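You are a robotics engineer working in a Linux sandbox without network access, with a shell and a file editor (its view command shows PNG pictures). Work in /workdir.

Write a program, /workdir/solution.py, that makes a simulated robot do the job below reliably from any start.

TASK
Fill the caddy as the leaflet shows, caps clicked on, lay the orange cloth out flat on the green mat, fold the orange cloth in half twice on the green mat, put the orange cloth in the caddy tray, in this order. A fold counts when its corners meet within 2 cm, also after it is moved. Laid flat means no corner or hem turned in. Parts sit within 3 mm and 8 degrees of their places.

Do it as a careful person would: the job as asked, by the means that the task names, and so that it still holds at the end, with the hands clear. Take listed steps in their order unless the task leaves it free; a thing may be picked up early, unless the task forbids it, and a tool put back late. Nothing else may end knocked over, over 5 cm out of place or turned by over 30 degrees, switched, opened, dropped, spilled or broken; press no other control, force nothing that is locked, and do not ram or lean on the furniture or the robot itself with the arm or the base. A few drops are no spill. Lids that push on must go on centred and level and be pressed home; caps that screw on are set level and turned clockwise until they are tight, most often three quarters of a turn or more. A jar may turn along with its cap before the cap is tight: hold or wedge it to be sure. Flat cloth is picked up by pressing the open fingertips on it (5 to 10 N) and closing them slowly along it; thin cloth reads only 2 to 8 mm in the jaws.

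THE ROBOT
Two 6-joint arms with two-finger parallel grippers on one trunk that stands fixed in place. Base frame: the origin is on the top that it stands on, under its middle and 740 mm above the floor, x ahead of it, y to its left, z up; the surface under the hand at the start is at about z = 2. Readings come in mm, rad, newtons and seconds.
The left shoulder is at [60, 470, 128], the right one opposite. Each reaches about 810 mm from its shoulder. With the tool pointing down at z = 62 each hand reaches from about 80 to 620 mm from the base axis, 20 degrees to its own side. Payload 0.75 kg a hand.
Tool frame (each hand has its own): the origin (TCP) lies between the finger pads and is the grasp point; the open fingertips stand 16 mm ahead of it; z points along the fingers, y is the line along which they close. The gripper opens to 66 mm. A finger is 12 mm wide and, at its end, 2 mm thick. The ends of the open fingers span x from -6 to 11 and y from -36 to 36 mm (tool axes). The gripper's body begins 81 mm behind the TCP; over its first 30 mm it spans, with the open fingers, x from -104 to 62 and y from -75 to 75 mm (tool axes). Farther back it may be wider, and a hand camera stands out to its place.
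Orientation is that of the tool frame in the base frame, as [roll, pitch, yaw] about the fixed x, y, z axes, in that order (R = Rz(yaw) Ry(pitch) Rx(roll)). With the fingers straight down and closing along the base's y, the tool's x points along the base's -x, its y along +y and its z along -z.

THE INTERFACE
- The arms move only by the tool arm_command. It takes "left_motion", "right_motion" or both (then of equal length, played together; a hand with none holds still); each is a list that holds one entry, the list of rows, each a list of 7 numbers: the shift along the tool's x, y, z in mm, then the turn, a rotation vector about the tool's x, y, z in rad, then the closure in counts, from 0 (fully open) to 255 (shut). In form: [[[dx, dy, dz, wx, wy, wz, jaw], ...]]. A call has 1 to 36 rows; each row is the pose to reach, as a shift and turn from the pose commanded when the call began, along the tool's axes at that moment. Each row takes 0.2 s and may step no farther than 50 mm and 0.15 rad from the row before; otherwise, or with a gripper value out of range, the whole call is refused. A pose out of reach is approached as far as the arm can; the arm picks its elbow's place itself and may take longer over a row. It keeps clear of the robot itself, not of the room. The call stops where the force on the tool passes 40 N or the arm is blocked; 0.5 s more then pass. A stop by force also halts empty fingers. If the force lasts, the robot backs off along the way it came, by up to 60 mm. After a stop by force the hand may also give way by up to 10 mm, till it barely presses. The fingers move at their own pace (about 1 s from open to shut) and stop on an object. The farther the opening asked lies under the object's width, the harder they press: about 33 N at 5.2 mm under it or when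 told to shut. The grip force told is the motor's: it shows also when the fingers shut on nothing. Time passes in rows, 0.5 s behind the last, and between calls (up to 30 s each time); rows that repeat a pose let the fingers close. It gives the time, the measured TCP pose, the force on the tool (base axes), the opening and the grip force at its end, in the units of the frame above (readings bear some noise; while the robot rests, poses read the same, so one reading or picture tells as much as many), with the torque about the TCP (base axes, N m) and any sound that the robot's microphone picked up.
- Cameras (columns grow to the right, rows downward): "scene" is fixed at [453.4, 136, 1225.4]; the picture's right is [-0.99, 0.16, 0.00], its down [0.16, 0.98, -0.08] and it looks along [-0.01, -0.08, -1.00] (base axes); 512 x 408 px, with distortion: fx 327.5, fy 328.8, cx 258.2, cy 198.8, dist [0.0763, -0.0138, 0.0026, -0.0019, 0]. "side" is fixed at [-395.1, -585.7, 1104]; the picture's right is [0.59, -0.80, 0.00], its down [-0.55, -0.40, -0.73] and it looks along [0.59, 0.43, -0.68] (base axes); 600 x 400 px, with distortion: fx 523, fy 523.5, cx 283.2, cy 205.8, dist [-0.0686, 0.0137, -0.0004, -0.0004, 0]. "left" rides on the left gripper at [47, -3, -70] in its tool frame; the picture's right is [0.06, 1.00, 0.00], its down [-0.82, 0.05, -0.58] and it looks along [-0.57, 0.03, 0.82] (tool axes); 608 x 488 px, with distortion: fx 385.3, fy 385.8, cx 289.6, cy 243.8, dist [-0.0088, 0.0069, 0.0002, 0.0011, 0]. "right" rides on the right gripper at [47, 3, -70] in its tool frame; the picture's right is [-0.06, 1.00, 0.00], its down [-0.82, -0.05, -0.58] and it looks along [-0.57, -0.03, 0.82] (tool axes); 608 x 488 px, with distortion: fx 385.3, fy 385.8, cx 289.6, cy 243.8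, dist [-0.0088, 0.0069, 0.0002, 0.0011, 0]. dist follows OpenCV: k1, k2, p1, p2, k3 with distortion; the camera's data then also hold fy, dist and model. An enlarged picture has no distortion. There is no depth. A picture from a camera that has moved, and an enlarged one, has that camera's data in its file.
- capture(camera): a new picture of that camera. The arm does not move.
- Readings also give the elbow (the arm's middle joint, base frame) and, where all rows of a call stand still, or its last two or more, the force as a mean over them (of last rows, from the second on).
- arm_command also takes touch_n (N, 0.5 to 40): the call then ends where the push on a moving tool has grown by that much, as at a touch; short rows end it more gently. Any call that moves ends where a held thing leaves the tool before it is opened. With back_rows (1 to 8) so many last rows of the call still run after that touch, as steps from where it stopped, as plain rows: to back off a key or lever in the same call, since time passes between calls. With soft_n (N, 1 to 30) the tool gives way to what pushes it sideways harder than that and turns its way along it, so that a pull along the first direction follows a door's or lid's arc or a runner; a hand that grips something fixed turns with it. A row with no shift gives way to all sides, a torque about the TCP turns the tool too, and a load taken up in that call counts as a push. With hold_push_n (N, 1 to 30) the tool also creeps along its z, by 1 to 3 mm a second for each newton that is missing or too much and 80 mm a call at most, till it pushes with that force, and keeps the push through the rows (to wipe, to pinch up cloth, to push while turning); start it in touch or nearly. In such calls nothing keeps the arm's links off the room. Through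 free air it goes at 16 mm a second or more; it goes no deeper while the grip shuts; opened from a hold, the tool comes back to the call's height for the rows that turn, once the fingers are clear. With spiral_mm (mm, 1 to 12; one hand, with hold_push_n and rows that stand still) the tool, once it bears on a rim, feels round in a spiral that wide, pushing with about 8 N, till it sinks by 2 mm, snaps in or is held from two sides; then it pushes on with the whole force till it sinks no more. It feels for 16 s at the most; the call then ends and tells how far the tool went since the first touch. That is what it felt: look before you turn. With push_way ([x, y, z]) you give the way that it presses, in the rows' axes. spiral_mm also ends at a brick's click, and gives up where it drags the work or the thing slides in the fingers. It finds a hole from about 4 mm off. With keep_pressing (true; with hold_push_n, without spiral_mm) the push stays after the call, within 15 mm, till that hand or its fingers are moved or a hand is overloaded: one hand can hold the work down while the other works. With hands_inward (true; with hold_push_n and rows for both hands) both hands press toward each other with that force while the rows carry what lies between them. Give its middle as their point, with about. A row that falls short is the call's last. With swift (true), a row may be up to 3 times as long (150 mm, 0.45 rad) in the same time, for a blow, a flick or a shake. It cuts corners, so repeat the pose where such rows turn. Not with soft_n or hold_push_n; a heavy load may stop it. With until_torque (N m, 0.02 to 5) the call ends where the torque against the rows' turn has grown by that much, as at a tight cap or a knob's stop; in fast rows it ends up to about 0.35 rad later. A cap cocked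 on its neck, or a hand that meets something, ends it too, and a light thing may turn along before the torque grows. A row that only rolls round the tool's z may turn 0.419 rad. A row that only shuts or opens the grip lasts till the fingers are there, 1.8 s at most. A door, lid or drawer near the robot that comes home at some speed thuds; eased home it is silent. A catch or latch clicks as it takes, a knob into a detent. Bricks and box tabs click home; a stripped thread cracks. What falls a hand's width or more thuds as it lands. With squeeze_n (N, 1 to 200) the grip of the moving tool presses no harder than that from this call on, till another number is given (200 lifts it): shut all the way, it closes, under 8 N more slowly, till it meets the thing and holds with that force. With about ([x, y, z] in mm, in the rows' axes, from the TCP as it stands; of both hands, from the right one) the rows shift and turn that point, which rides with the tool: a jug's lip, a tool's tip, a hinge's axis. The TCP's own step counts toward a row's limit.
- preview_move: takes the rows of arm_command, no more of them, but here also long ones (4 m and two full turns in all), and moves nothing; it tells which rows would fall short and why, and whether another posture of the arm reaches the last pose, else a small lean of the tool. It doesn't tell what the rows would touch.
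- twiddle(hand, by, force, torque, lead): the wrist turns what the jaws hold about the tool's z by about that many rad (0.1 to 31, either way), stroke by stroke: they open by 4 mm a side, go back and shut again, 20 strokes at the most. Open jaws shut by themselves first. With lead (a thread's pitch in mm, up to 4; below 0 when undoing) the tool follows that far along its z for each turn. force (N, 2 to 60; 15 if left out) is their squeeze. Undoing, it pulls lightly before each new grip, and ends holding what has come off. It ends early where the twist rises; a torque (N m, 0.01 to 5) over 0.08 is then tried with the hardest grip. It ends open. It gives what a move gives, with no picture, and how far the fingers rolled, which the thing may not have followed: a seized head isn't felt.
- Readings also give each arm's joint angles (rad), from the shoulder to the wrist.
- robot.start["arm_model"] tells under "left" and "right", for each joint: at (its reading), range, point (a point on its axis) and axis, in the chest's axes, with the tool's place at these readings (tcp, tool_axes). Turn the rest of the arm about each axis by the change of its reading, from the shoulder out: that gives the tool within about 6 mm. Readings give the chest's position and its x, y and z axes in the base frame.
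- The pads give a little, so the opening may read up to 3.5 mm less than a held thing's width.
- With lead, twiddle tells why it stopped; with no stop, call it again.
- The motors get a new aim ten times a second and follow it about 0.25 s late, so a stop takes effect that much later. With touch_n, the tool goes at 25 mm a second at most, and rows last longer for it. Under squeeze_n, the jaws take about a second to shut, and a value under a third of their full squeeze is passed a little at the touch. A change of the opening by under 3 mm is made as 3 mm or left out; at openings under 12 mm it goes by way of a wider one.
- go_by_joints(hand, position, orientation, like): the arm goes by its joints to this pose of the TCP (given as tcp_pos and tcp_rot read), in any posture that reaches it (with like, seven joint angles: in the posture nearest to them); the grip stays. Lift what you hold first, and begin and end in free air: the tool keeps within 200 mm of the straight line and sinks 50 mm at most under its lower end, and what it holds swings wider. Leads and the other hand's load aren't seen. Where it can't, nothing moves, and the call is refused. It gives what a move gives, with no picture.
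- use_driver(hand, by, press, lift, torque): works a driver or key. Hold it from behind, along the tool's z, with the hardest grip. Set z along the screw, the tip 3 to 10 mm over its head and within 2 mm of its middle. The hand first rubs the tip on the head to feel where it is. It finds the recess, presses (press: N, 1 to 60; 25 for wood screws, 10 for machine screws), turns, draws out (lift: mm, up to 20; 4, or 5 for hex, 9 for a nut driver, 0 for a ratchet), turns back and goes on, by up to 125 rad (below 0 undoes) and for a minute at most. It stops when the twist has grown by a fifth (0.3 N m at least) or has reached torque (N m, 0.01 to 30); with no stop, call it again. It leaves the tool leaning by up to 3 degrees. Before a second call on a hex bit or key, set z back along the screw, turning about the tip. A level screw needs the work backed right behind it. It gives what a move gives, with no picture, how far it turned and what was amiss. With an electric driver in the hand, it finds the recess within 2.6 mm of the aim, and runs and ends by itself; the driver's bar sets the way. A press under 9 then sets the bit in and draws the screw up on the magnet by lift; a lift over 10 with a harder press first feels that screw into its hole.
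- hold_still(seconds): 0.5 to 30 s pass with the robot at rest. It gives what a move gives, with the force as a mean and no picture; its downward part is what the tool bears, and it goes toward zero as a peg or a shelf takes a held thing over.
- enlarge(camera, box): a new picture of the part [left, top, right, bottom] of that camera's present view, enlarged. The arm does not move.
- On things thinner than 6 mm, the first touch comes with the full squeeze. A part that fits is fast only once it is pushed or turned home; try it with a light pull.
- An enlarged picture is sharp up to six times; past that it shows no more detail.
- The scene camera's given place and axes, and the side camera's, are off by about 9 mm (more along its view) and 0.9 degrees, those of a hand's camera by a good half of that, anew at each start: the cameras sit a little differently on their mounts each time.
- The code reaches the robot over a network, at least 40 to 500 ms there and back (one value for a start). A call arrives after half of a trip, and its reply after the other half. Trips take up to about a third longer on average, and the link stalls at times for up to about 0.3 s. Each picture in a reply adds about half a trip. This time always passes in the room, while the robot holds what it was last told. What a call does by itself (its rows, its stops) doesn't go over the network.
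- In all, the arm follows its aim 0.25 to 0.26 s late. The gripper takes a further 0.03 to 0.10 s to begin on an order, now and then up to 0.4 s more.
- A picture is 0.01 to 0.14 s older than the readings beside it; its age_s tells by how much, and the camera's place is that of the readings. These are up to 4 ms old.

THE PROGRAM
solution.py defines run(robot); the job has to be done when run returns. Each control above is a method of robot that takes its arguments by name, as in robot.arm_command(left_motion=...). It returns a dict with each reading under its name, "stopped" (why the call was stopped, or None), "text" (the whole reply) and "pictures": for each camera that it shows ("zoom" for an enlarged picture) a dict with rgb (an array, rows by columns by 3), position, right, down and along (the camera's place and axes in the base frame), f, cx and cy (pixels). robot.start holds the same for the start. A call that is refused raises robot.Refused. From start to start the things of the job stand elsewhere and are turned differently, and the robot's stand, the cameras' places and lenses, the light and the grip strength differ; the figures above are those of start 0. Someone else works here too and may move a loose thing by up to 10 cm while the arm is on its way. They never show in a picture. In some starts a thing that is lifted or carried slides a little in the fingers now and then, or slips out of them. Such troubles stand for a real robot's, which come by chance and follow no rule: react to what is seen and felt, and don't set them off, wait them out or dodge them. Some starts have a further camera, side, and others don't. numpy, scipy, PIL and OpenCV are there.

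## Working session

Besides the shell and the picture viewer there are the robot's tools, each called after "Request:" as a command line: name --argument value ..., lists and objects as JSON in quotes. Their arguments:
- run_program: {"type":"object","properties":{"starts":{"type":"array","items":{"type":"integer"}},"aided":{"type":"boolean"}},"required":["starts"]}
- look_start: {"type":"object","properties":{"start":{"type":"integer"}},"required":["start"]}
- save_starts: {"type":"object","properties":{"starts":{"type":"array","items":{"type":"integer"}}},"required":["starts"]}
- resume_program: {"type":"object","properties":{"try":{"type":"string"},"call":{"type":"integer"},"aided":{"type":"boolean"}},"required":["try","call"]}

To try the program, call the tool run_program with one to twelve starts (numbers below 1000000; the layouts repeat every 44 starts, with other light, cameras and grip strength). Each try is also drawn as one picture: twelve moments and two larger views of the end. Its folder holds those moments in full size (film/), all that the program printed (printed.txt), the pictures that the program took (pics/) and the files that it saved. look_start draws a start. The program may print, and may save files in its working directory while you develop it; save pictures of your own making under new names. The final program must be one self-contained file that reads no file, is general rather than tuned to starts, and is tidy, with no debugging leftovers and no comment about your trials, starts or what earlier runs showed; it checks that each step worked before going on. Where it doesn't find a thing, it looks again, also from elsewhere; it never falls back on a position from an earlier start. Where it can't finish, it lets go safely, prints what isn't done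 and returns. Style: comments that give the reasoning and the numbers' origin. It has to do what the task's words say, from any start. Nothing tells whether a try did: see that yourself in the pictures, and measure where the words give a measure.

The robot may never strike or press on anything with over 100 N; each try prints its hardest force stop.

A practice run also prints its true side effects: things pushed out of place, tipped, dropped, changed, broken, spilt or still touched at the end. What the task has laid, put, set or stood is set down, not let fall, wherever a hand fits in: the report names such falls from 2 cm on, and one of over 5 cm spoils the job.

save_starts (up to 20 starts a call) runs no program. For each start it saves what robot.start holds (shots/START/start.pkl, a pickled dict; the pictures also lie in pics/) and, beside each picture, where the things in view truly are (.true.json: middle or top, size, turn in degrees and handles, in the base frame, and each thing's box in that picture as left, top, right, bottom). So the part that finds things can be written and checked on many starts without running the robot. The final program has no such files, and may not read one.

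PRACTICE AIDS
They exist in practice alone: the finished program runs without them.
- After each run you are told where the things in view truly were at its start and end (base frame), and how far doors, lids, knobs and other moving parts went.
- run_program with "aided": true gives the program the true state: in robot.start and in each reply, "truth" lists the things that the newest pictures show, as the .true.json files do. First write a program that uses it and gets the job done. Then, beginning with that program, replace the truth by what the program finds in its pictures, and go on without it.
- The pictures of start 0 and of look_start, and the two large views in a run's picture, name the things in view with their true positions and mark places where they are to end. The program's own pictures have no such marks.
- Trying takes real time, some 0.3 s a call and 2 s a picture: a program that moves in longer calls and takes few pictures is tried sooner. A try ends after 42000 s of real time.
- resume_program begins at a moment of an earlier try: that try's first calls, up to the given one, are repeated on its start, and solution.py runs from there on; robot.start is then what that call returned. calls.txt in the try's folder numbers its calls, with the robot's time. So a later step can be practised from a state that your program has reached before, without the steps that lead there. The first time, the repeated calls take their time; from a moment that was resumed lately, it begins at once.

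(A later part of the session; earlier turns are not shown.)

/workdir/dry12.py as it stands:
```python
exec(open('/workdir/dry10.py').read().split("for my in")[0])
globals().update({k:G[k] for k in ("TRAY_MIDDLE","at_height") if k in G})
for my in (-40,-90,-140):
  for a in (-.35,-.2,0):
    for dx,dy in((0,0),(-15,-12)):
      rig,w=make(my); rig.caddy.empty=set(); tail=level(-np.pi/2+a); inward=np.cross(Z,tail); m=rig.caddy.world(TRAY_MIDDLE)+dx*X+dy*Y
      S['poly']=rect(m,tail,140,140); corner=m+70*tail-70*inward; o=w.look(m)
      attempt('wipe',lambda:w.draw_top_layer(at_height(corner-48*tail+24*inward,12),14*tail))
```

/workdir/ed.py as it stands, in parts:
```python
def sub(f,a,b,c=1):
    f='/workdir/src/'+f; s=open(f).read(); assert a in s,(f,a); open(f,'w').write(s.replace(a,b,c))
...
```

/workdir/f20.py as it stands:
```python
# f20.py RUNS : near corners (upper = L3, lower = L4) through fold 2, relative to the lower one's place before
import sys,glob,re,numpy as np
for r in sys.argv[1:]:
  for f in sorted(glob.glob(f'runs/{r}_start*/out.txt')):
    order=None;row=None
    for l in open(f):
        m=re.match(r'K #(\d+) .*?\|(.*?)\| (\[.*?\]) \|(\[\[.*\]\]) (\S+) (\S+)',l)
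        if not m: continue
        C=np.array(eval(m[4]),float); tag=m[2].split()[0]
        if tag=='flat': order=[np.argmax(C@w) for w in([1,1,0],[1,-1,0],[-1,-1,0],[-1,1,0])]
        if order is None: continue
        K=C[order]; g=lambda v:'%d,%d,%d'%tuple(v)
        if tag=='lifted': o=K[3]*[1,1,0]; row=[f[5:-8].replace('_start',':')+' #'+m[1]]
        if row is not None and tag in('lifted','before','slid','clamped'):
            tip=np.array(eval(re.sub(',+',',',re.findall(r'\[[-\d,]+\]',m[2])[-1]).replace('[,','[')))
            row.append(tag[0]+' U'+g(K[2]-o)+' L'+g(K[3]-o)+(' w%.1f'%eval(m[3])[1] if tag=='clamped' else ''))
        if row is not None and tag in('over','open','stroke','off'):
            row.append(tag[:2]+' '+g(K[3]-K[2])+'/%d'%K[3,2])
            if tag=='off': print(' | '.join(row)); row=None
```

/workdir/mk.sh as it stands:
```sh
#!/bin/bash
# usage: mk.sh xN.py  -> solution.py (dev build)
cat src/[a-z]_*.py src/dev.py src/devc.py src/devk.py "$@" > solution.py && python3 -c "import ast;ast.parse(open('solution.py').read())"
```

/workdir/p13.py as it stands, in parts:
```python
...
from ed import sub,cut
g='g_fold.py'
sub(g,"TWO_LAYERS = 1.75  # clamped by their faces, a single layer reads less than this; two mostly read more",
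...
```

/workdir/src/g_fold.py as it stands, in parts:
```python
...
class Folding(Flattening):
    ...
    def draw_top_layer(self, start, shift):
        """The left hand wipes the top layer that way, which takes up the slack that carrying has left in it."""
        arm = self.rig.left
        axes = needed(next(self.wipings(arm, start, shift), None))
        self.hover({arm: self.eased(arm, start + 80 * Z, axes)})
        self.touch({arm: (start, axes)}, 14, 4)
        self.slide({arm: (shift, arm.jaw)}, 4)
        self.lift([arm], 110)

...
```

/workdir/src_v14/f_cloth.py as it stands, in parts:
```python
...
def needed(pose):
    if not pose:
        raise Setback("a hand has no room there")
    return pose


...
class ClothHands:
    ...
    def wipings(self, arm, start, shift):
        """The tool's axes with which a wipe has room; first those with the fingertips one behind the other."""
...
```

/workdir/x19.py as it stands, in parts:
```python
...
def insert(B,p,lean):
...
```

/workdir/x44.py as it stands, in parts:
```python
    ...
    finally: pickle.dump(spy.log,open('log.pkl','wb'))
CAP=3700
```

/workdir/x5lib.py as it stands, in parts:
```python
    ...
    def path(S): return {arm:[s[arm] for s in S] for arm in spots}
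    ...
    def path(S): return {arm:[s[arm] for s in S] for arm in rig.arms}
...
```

```bash
cd /workdir && python3 - <<'E'
import sys; sys.path.insert(0,'/workdir')
from ed import *
sub('g_fold.py','axes = needed(next(self.wipings(arm, start, shift), None))','axes = needed(list(self.wipings(arm, start, shift)))[0]')
E
./mk.sh x40.py; python3 dry12.py 2>&1 | head -20; sed -n 200,290p src/c_rig.py; cat src/e_caddy.py | sed -n 1,250p
```

```text
        return self.learn_from(arm, self.picture(arm))

    def view_of(self, arm, point, aside=0.0, lean=0.0, spin=0.0, distance=300.0, high=0.2):
        """The tool's pose that shows the point `high` rad above the picture's middle, clear of the fingers."""
        axes = tool_axes(arm.heading(point) + aside, lean, spin)
        sight = axes @ arm.mount[1] @ unit([0, -np.tan(high), 1])
        return np.asarray(point) - distance * sight - axes @ arm.mount[0], axes

    def home(self, arm):
        """A pose above the table in front of the arm's shoulder, out of the other arm's way."""
        inward = -np.sign(arm.shoulder[1])
        return at_height(arm.shoulder + 250 * level(0.3 * inward), 280), tool_axes(0.3 * inward)

    def fix_aim(self, arm):
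        """Makes the commanded pose known: rows go from it, and go_by_joints alone sets it outright."""
        arm.goal = arm.q
        aim = arm.command_for(arm.q)
        try:
            reply = self.robot.go_by_joints(hand=arm.name, position=aim[0].tolist(),
                                            orientation=Rotation.from_matrix(aim[1]).as_euler("xyz").tolist(),
                                            like=np.insert(arm.q * arm.signs, 2, 0).tolist())
        except self.robot.Refused:
            return
        arm.read(reply)
        arm.aim, arm.aim_known, arm.goal, arm.target = aim, not reply["stopped"], arm.q, None

    def rise(self, arms, height=240):
        """Lifts the hands straight up, as near to this height as they can."""
        paths = {}
        for arm in arms:
            place, axes = arm.pose
            poses = [(at_height(place, max(place[2], z)), axes) for z in np.arange(height, 0, -20)]
            paths[arm] = [next((pose for pose in poses if arm.reaches(pose)), arm.pose)]
            arm.target = None
        self.move(paths, free=False)

    def go_home(self, arms):
        self.rise(arms)
        for arm in arms:
            self.fix_aim(arm)
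        self.swing({arm: self.home(arm) for arm in arms})

    def find_station(self, rough):
        """Finds caddy and mat with the left hand's camera.  The caddy so found anchors the frame."""
        for view in CALIBRATION_VIEWS:
            self.swing({self.left: self.view_of(self.left, at_height(rough.place, 10) - 30 * Y, *view[:3], 400)})
            camera = self.picture(self.left)
            self.caddy = find_caddy(camera)
            seen = self.caddy and Sighting(camera, [self.caddy], 0.1, 25)
            self.mat = seen and seen.good and find_mat(seen.camera, self.caddy)
            if self.mat:
                self.mat.loose, self.landmarks = 8.0, [self.caddy, self.mat]
                self.learn_from(self.left, camera)
                return
        raise Trouble("the caddy and the mat were not found")

    def survey(self):
        """Finds the mat and the caddy, and calibrates both arms on them."""
        self.go_home(self.arms)
        for name in self.fixed_cameras:
            picture = self.robot.capture(camera=name)["pictures"][name]
            rough = find_caddy(Camera(picture, white_balance(picture["rgb"])))
            if rough:
                break
        else:
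            raise Trouble("no fixed camera shows the caddy")
        self.find_station(rough)
        for arm in self.arms:
            # The caddy has the most edges; where it is out of reach, the arm's side of the mat serves.
            middle = self.mat.world([0, np.sign(arm.shoulder[1]) * 130, 0])
            point = self.caddy.world([90, -50, 10]) if arm is self.left else self.mat.world([60, 90, 0])
            pictures = []
            for target in (point, middle, self.mat.world([0, 0, 0])):
                for view in CALIBRATION_VIEWS[len(arm.sightings) == 1:]:
                    poses = [self.view_of(arm, place, *view) for place in (target, middle)]
                    self.swing({arm: poses[0] if arm.reaches(poses[0], 0.6) else poses[1]})
                    pictures.append(self.look(arm).rgb)
                # The last view is of the mat alone, against which the black fingertips stand out.
                self.swing({arm: self.view_of(arm, middle, 0, 0.15, 0, 300)})
                camera = self.picture(arm)
                arm.tips = find_tips(arm, pictures + [camera.rgb])
                self.learn_from(arm, camera)
                if len(arm.sightings) >= 5 and arm.tips is not None:
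                    break
            else:
                raise Trouble("the %s hand's camera could not be calibrated" % arm.name)
            self.swing({arm: self.home(arm)})
            self.mat.loose = 0.5
        # The caddy is loose: from here on it is tracked, and only the mat still serves for calibration.
        self.surveyed = self.caddy.stale = True
        self.caddy = self.mat.caddy = Caddy(self.caddy.place)


# ---------------------------------------------------------------------------
# Filling the caddy.  The left hand does it all: the leaflet stands in the right one's way.
# ---------------------------------------------------------------------------

LEANS = np.r_[np.arange(0, 0.8, 0.05), np.arange(0.8, 1.07, 0.025)]
# A part that had to be taken with more lean than this is stood down and taken anew from above.
MOST_LEAN = 0.42
# Free spots for that, in the mat's axes: near enough for upright fingers, far enough for leaning ones.
STAGES = [(60, 160), (100, 160), (20, 160), (100, 100), (20, 100), (60, 40), (170, 300), (170, 380)]
# Views of the table as (point in the mat's axes, spin); the first two cover where the parts stand.
TABLE_VIEWS = [((200, 440), 0), ((220, 170), 0), ((240, 300), 0.5), ((130, 60), -0.4), ((60, 470), 0.4),
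               ((0, 200), 0), ((0, -60), 0)]
# The wells leave 0.6 mm of play.  If a part doesn't sink in where it is seen to fit, it is tried
# this far off, first along the camera's line of sight, where the pictures tell least.
NUDGES = [(0, 0), (0, 0), (0.9, 0), (-0.9, 0), (0, 0.9), (0, -0.9), (1.7, 0), (-1.7, 0)]
# A part that lies is taken with the fingers leant toward its foot by this much; standing it up leans them by the rest
# of a right angle the other way.  With more, the gripper's marker cube would meet the table.
RIGHTING = -0.62
EMPTY = 5.0  # the jaws read more than this on the thinnest end of any part


class Way:
    """Poses from the cruising height down to a hold, and the least room that they leave."""

    def __init__(self, poses, heading, lean, gap):
        self.poses, self.heading, self.lean, self.gap = poses, heading, lean, gap


class CaddyWork:
    def __init__(self, rig):
        self.rig, self.arm, self.parts = rig, rig.left, make_parts()
        # The part in the fingers, its foot and axis in the tool's axes, and the lean it was taken with.
        self.load = self.hold = self.lean = None

    def note(self, *a):
        pass

    # Planning.

    def gap(self, poses, width, skip, load=None):
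        """The least room that the hand, and the points of its load, have at these poses."""
        fingers = finger_points(width)
        own = np.vstack([HAND_BODY, fingers, LINE_OF_SIGHT] + ([] if load is None else [load]))
        points = np.array([place + own @ axes.T for place, axes in poses])
        hand = points[:, :len(HAND_BODY) + len(fingers)].reshape(-1, 3)
        every = points.reshape(-1, 3)
        gaps = [room_gap(self.rig.mat, every), 4 + points[:, :len(HAND_BODY), 2].min(),
                4 + box_gap(self.rig.caddy.own(hand), np.r_[-CADDY_HALF, 0], np.r_[CADDY_HALF, CADDY_TOP]).min()]
        return min(gaps + [part_gap(part, every) for part in self.parts if part.foot is not None and part not in skip])

    def way_in(self, pose, heading, lean, part, foot, upright):
        """The best of a few ways down to this pose."""
        load, best = (part.skin((foot, part.axis)) - pose[0]) @ pose[1], None
        # Far out, the hand has to come up as it draws back, or the wrist would straighten.
        for slant, easing in [(0, 0)] if upright or lean == 0 else [(0.8, 0), (0.4, 0), (0.8, 0.5), (0.4, 0.5), (0, 0)]:
            back = (CRUISE - foot[2]) * (Z - slant * np.tan(lean) * level(heading))
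            poses = [tip_pose(pose[0] + pose[1] @ TIP + share * back,
                              turn(np.cross(Z, level(heading)) * easing * lean * share) @ pose[1])
                     for share in np.linspace(1, 0, 7)]
            if all(self.arm.reaches(poses[k], elbow) for k, elbow in ((0, 0.5), (2, 0.42), (4, 0.36), (5, 0.36))):
                way = Way(poses, heading, lean, self.gap(poses, part.opening, [part, part.on] if upright else [part], load))
                best = way if best is None or way.gap > best.gap else best
                if best.gap > 6:
                    break
        return best

    def rated_way(self, pose, heading, lean, part, foot, upright=False):
        """What the way to this pose is worth, by the room that it leaves and the strain on the arm, and the way."""
        q = pose and self.arm.joints_for(pose)
        if q is None or q[2] < 0.36 or q[4] < 0.25 or np.abs(q[[3, 5]]).max() > 2.7:
            return -np.inf, None
        way = self.way_in(pose, heading, lean, part, foot, upright)
        if way is None or way.gap <= 0:
            return -np.inf, None
        return min(way.gap, 10) + 3 * min(way.gap - 4, 0) - 30 * max(0.7 - q[2], 0), way

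    def best_way(self, part, foot, leans, upright=False):
        """The best way to hold a part that stands at `foot`, leaning little."""
        own, best = self.arm.heading(foot), (-np.inf, None)
        for lean in leans:
            if best[0] > 10 - 20 * lean:
                break
            for aside in np.arange(-7, 8) * np.pi / 8 if lean < 0.25 else np.arange(-5, 6) * 0.2:
                heading = own + aside
                pose = self.held_pose(foot, heading, lean) if self.load else grip_pose(part, foot, heading, lean)
                worth, way = self.rated_way(pose, heading, lean, part, foot, upright)
                best = max(best, (worth - 20 * lean - 0.8 * abs(aside), way), key=merit)
        return best[1]

    def lying_way(self, part, foot, leans=np.arange(-0.9, 0.91, 0.15)):
        """The best way to a part that lies: if there is one, that in which the hand can stand it up."""
        best = (-np.inf, None)
        for about, lean, roll in [(0, RIGHTING, 0), *itertools.product((0, np.pi), leans, np.arange(-0.45, 0.46, 0.15))]:
            axes = turn(part.axis * roll) @ tool_axes(bearing(part.axis) + about, lean)
            worth, way = self.rated_way(lying_grip_pose(part, foot, axes), *slant_of(axes), part, foot)
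            best = max(best, (worth - 4 * abs(lean) - 20 * abs(roll) + 20 * (lean == RIGHTING), way), key=merit)
        return best[1]

    def held_pose(self, foot, heading, lean, axis=Z):
        """The tool's pose that has the load rise from `foot` along this axis."""
        axes = tool_axes(heading, lean)
        tilt = np.cross(axes @ self.hold[1], axis)
        axes = turn(unit(tilt) * np.arccos(np.clip(axis @ axes @ self.hold[1], -1, 1))) @ axes
        return foot - axes @ self.hold[0], axes

    def load_pose(self, pose=None):
        place, axes = pose or self.arm.pose
        return place + axes @ self.hold[0], axes @ self.hold[1]

    def travel(self, pose, jaw=None):
        """Swings to a pose at the cruising height or above; by way of home, if that leaves more room."""
        rig, arm = self.rig, self.arm
        poses = [arm.truly(q) for q in np.linspace(arm.q, rig.rows_for(arm, [pose])[0], 9)]
        load = self.load.skin(self.hold) if self.load else None
        room = [self.gap(some, FULL_WIDTH, [self.load], load) for some in (poses[1:-1], poses[::8])]
        if room[0] < min(6, room[1] - 2):
            rig.swing({arm: rig.home(arm)})
        rig.swing({arm: pose}, jaws=None if jaw is None else {arm: jaw})

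    # Looking.

    def cover(self, camera, skip=(), pose=None):
        """Labels with -1 on the fingers, their load and the parts whose places are known."""
        cover = finger_cover(camera, pose or self.arm.pose, self.arm.width)
        for part in self.parts:
            if part is self.load:
                part.draw(cover, camera, False, self.load_pose(pose))
            elif part.foot is not None and part not in skip:
                part.draw(cover, camera, False)
        return cover

    def table_spots(self):
        """Every 2 mm of the table and the mat in front of the left arm on which a part can stand."""
        own = np.stack(np.meshgrid(np.arange(-200, 368, 2.0), np.arange(-240, 585, 2.0), [0.0]), -1).reshape(-1, 3)
        own[:, 2] = MAT_TOP * np.all(np.abs(own[:, :2]) < MAT_HALF, 1)
        spots = self.rig.mat.world(own[(own[:, 0] < 165) | (own[:, 1] > -20)])
        return spots[np.any(np.abs(self.rig.caddy.own(spots)[:, :2]) > CADDY_HALF + 5, 1)]

    def overlook(self, point, spin=0.0, distance=430.0):
        rig, arm = self.rig, self.arm
        views = (rig.view_of(arm, point, 0, lean, spin, distance, 0.25) for lean in np.arange(0, 1.01, 0.1))
        view = next((view for view in views if arm.reaches(view, 0.6)), None)
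        if view:
            self.travel(view)
        return rig.look(arm)

    def find_parts(self, fallen):
        """Finds all the parts that are still to be put in, since any of them may have been moved, or have `fallen`."""
        wanted = [part for part in self.parts if not part.done and part is not self.load]
        views, spots = [], self.table_spots()
        for part in wanted:
            part.foot = None
        for point, spin in TABLE_VIEWS:
            camera = self.overlook(self.rig.mat.world([*point, 20]), spin)
            views.append((camera, self.cover(camera)))
            # The big, many-coloured ones go first, so that their bits aren't taken for small ones.
            for part in sorted(wanted, key=lambda part: (part.on is not None, -part.radius)) * (len(views) > 1):
                if part.foot is None:
                    # No picture tells which end of a lying cap is the open one.
                    ways = (False, True) if fallen and part.well else (False,)
                    _, part.foot, part.axis = max((find_part(part, views, spots, lying) for lying in ways), key=merit)
                    for camera, cover in views * (part.foot is not None):
                        part.draw(cover, camera, False)
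            if all(part.foot is not None for part in wanted):
                break
        self.note("found", None)

    def spot(self, part, camera, reach):
        """Refines where a part is; False if the picture doesn't show it there."""
        behind = [other for other in self.parts if other.foot is not None and
                  length(other.middle - camera.position) >= length(part.middle - camera.position)]
        fit = PartFit(camera, part, (part.foot, part.axis), np.diag([reach, reach, 1, 0, 0, 0.1 * part.lies]), self.cover(camera, behind), reach)
        self.note("spot", part, fit, camera)
        if fit.good:
            part.foot, part.axis = fit.pose
        return fit.good

    def check_load(self, camera):
        """Measures how the load sits in the fingers: where it was, or else where it has slid to."""
        place, axes = self.arm.pose
        # A black part has no edge against the black fingers, and a cap's outline hardly tells its tilt.
        cover = finger_cover(camera, (place, axes), self.arm.width - 3) * (self.load.profile[0, 2] == BLACK)
        fits, tilt = [], 0.01 if self.load.on else 0.1
        for shifts, tilts, reach in (([1, 0.5, 1], [0.01, 0.01, 0], 2), ([4, 1, 4], [0.01, tilt, 0], 6)):
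            spread = np.zeros((6, 6))
            spread[:3, :3], spread[3:, 3:] = axes * shifts, axes * tilts
            fits.append(PartFit(camera, self.load, self.load_pose(), spread, cover, reach))
        fit = fits[1] if fits[1].share > fits[0].share + 0.12 else fits[0]
        self.note("load", self.load, fit, camera, fits)
        if fit.share < 0.3 or self.arm.width < EMPTY:
            raise Setback("the %s is not seen in the fingers" % self.load.name)
        self.hold = ((fit.pose[0] - place) @ axes, fit.pose[1] @ axes)

    def check_upright(self):
        if length(self.hold[1] - Z @ tool_axes(0, self.lean)) > 0.1:
            raise Setback("the %s has tipped in the fingers" % self.load.name)

    def track_caddy(self, camera, guess):
        """Moves the caddy, and what it holds, to where the picture shows it; False if not near the guess."""
        caddy = Caddy(guess.place)
        caddy.empty = self.rig.caddy.empty
        seen = Sighting(camera, [caddy], 0.06, 15, self.cover(camera) < 0)
        if seen.good:
            # The camera's pose is known, so whatever it seems to be off by is the caddy's doing.
            carry = camera.axes @ seen.camera.axes.T
            middle = camera.position + carry @ (at_height(seen.places, CADDY_TOP) - seen.camera.position)
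            self.shift_caddy(np.r_[middle[:2], seen.places[2] + turn_of(carry)[2]])
        return seen.good

    def look_for_caddy(self):
        """Finds the caddy anew, wherever it has been pushed; returns the picture that shows it."""
        for spin in (0, 0.6, -0.6):
            camera = self.overlook(self.rig.caddy.world([90, 0, 20]), spin, 430)
            if self.track_caddy(camera, self.rig.caddy):
                return camera
            found = find_caddy(camera)
            if found and self.track_caddy(camera, found):
                return camera
        raise Trouble("the caddy was not found again")

    def shift_caddy(self, place):
        caddy = self.rig.caddy
        for part in self.parts:
            if part.done:
                part.foot = caddy.world(caddy.own(part.foot), place)
        caddy.place = place

    # Handling.

    def pick(self, part):
        """Takes a part from the table and lifts it."""
        rig, arm = self.rig, self.arm
        # At the arm's full stretch the fingertips may stop a little short of the part's middle.
        for short in (0, 3, 6):
            planned = part.foot - short * level(arm.heading(part.foot))
            way = self.lying_way(part, planned) if part.lies else self.best_way(part, planned, LEANS)
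            if way:
                break
        else:
            raise Trouble("the hand cannot get at the " + part.name)
        self.note("pick", part, way)
        self.travel(way.poses[0], jaw_for(part.opening))
        # The first look is from as far up the way as shows the whole part.
        k = next((k for k in (3, 4) if arm.lens.placed(*arm.eye(way.poses[k])).sees(part.skin((part.foot, part.axis)), 8).all()), 5)
        rig.move({arm: way.poses[1:k + 1]})
        for _ in range(4):
            if not self.spot(part, rig.picture(arm), 4) or length(part.foot - planned) > 14:
                rig.move({arm: way.poses[k::-1]})
```

```bash
cd /workdir && sed -i 's/^CAP=3700/CAP=3900/' x44.py && ./mk.sh x44.py && cp -r src src_v15
```

```text
(no output)
```

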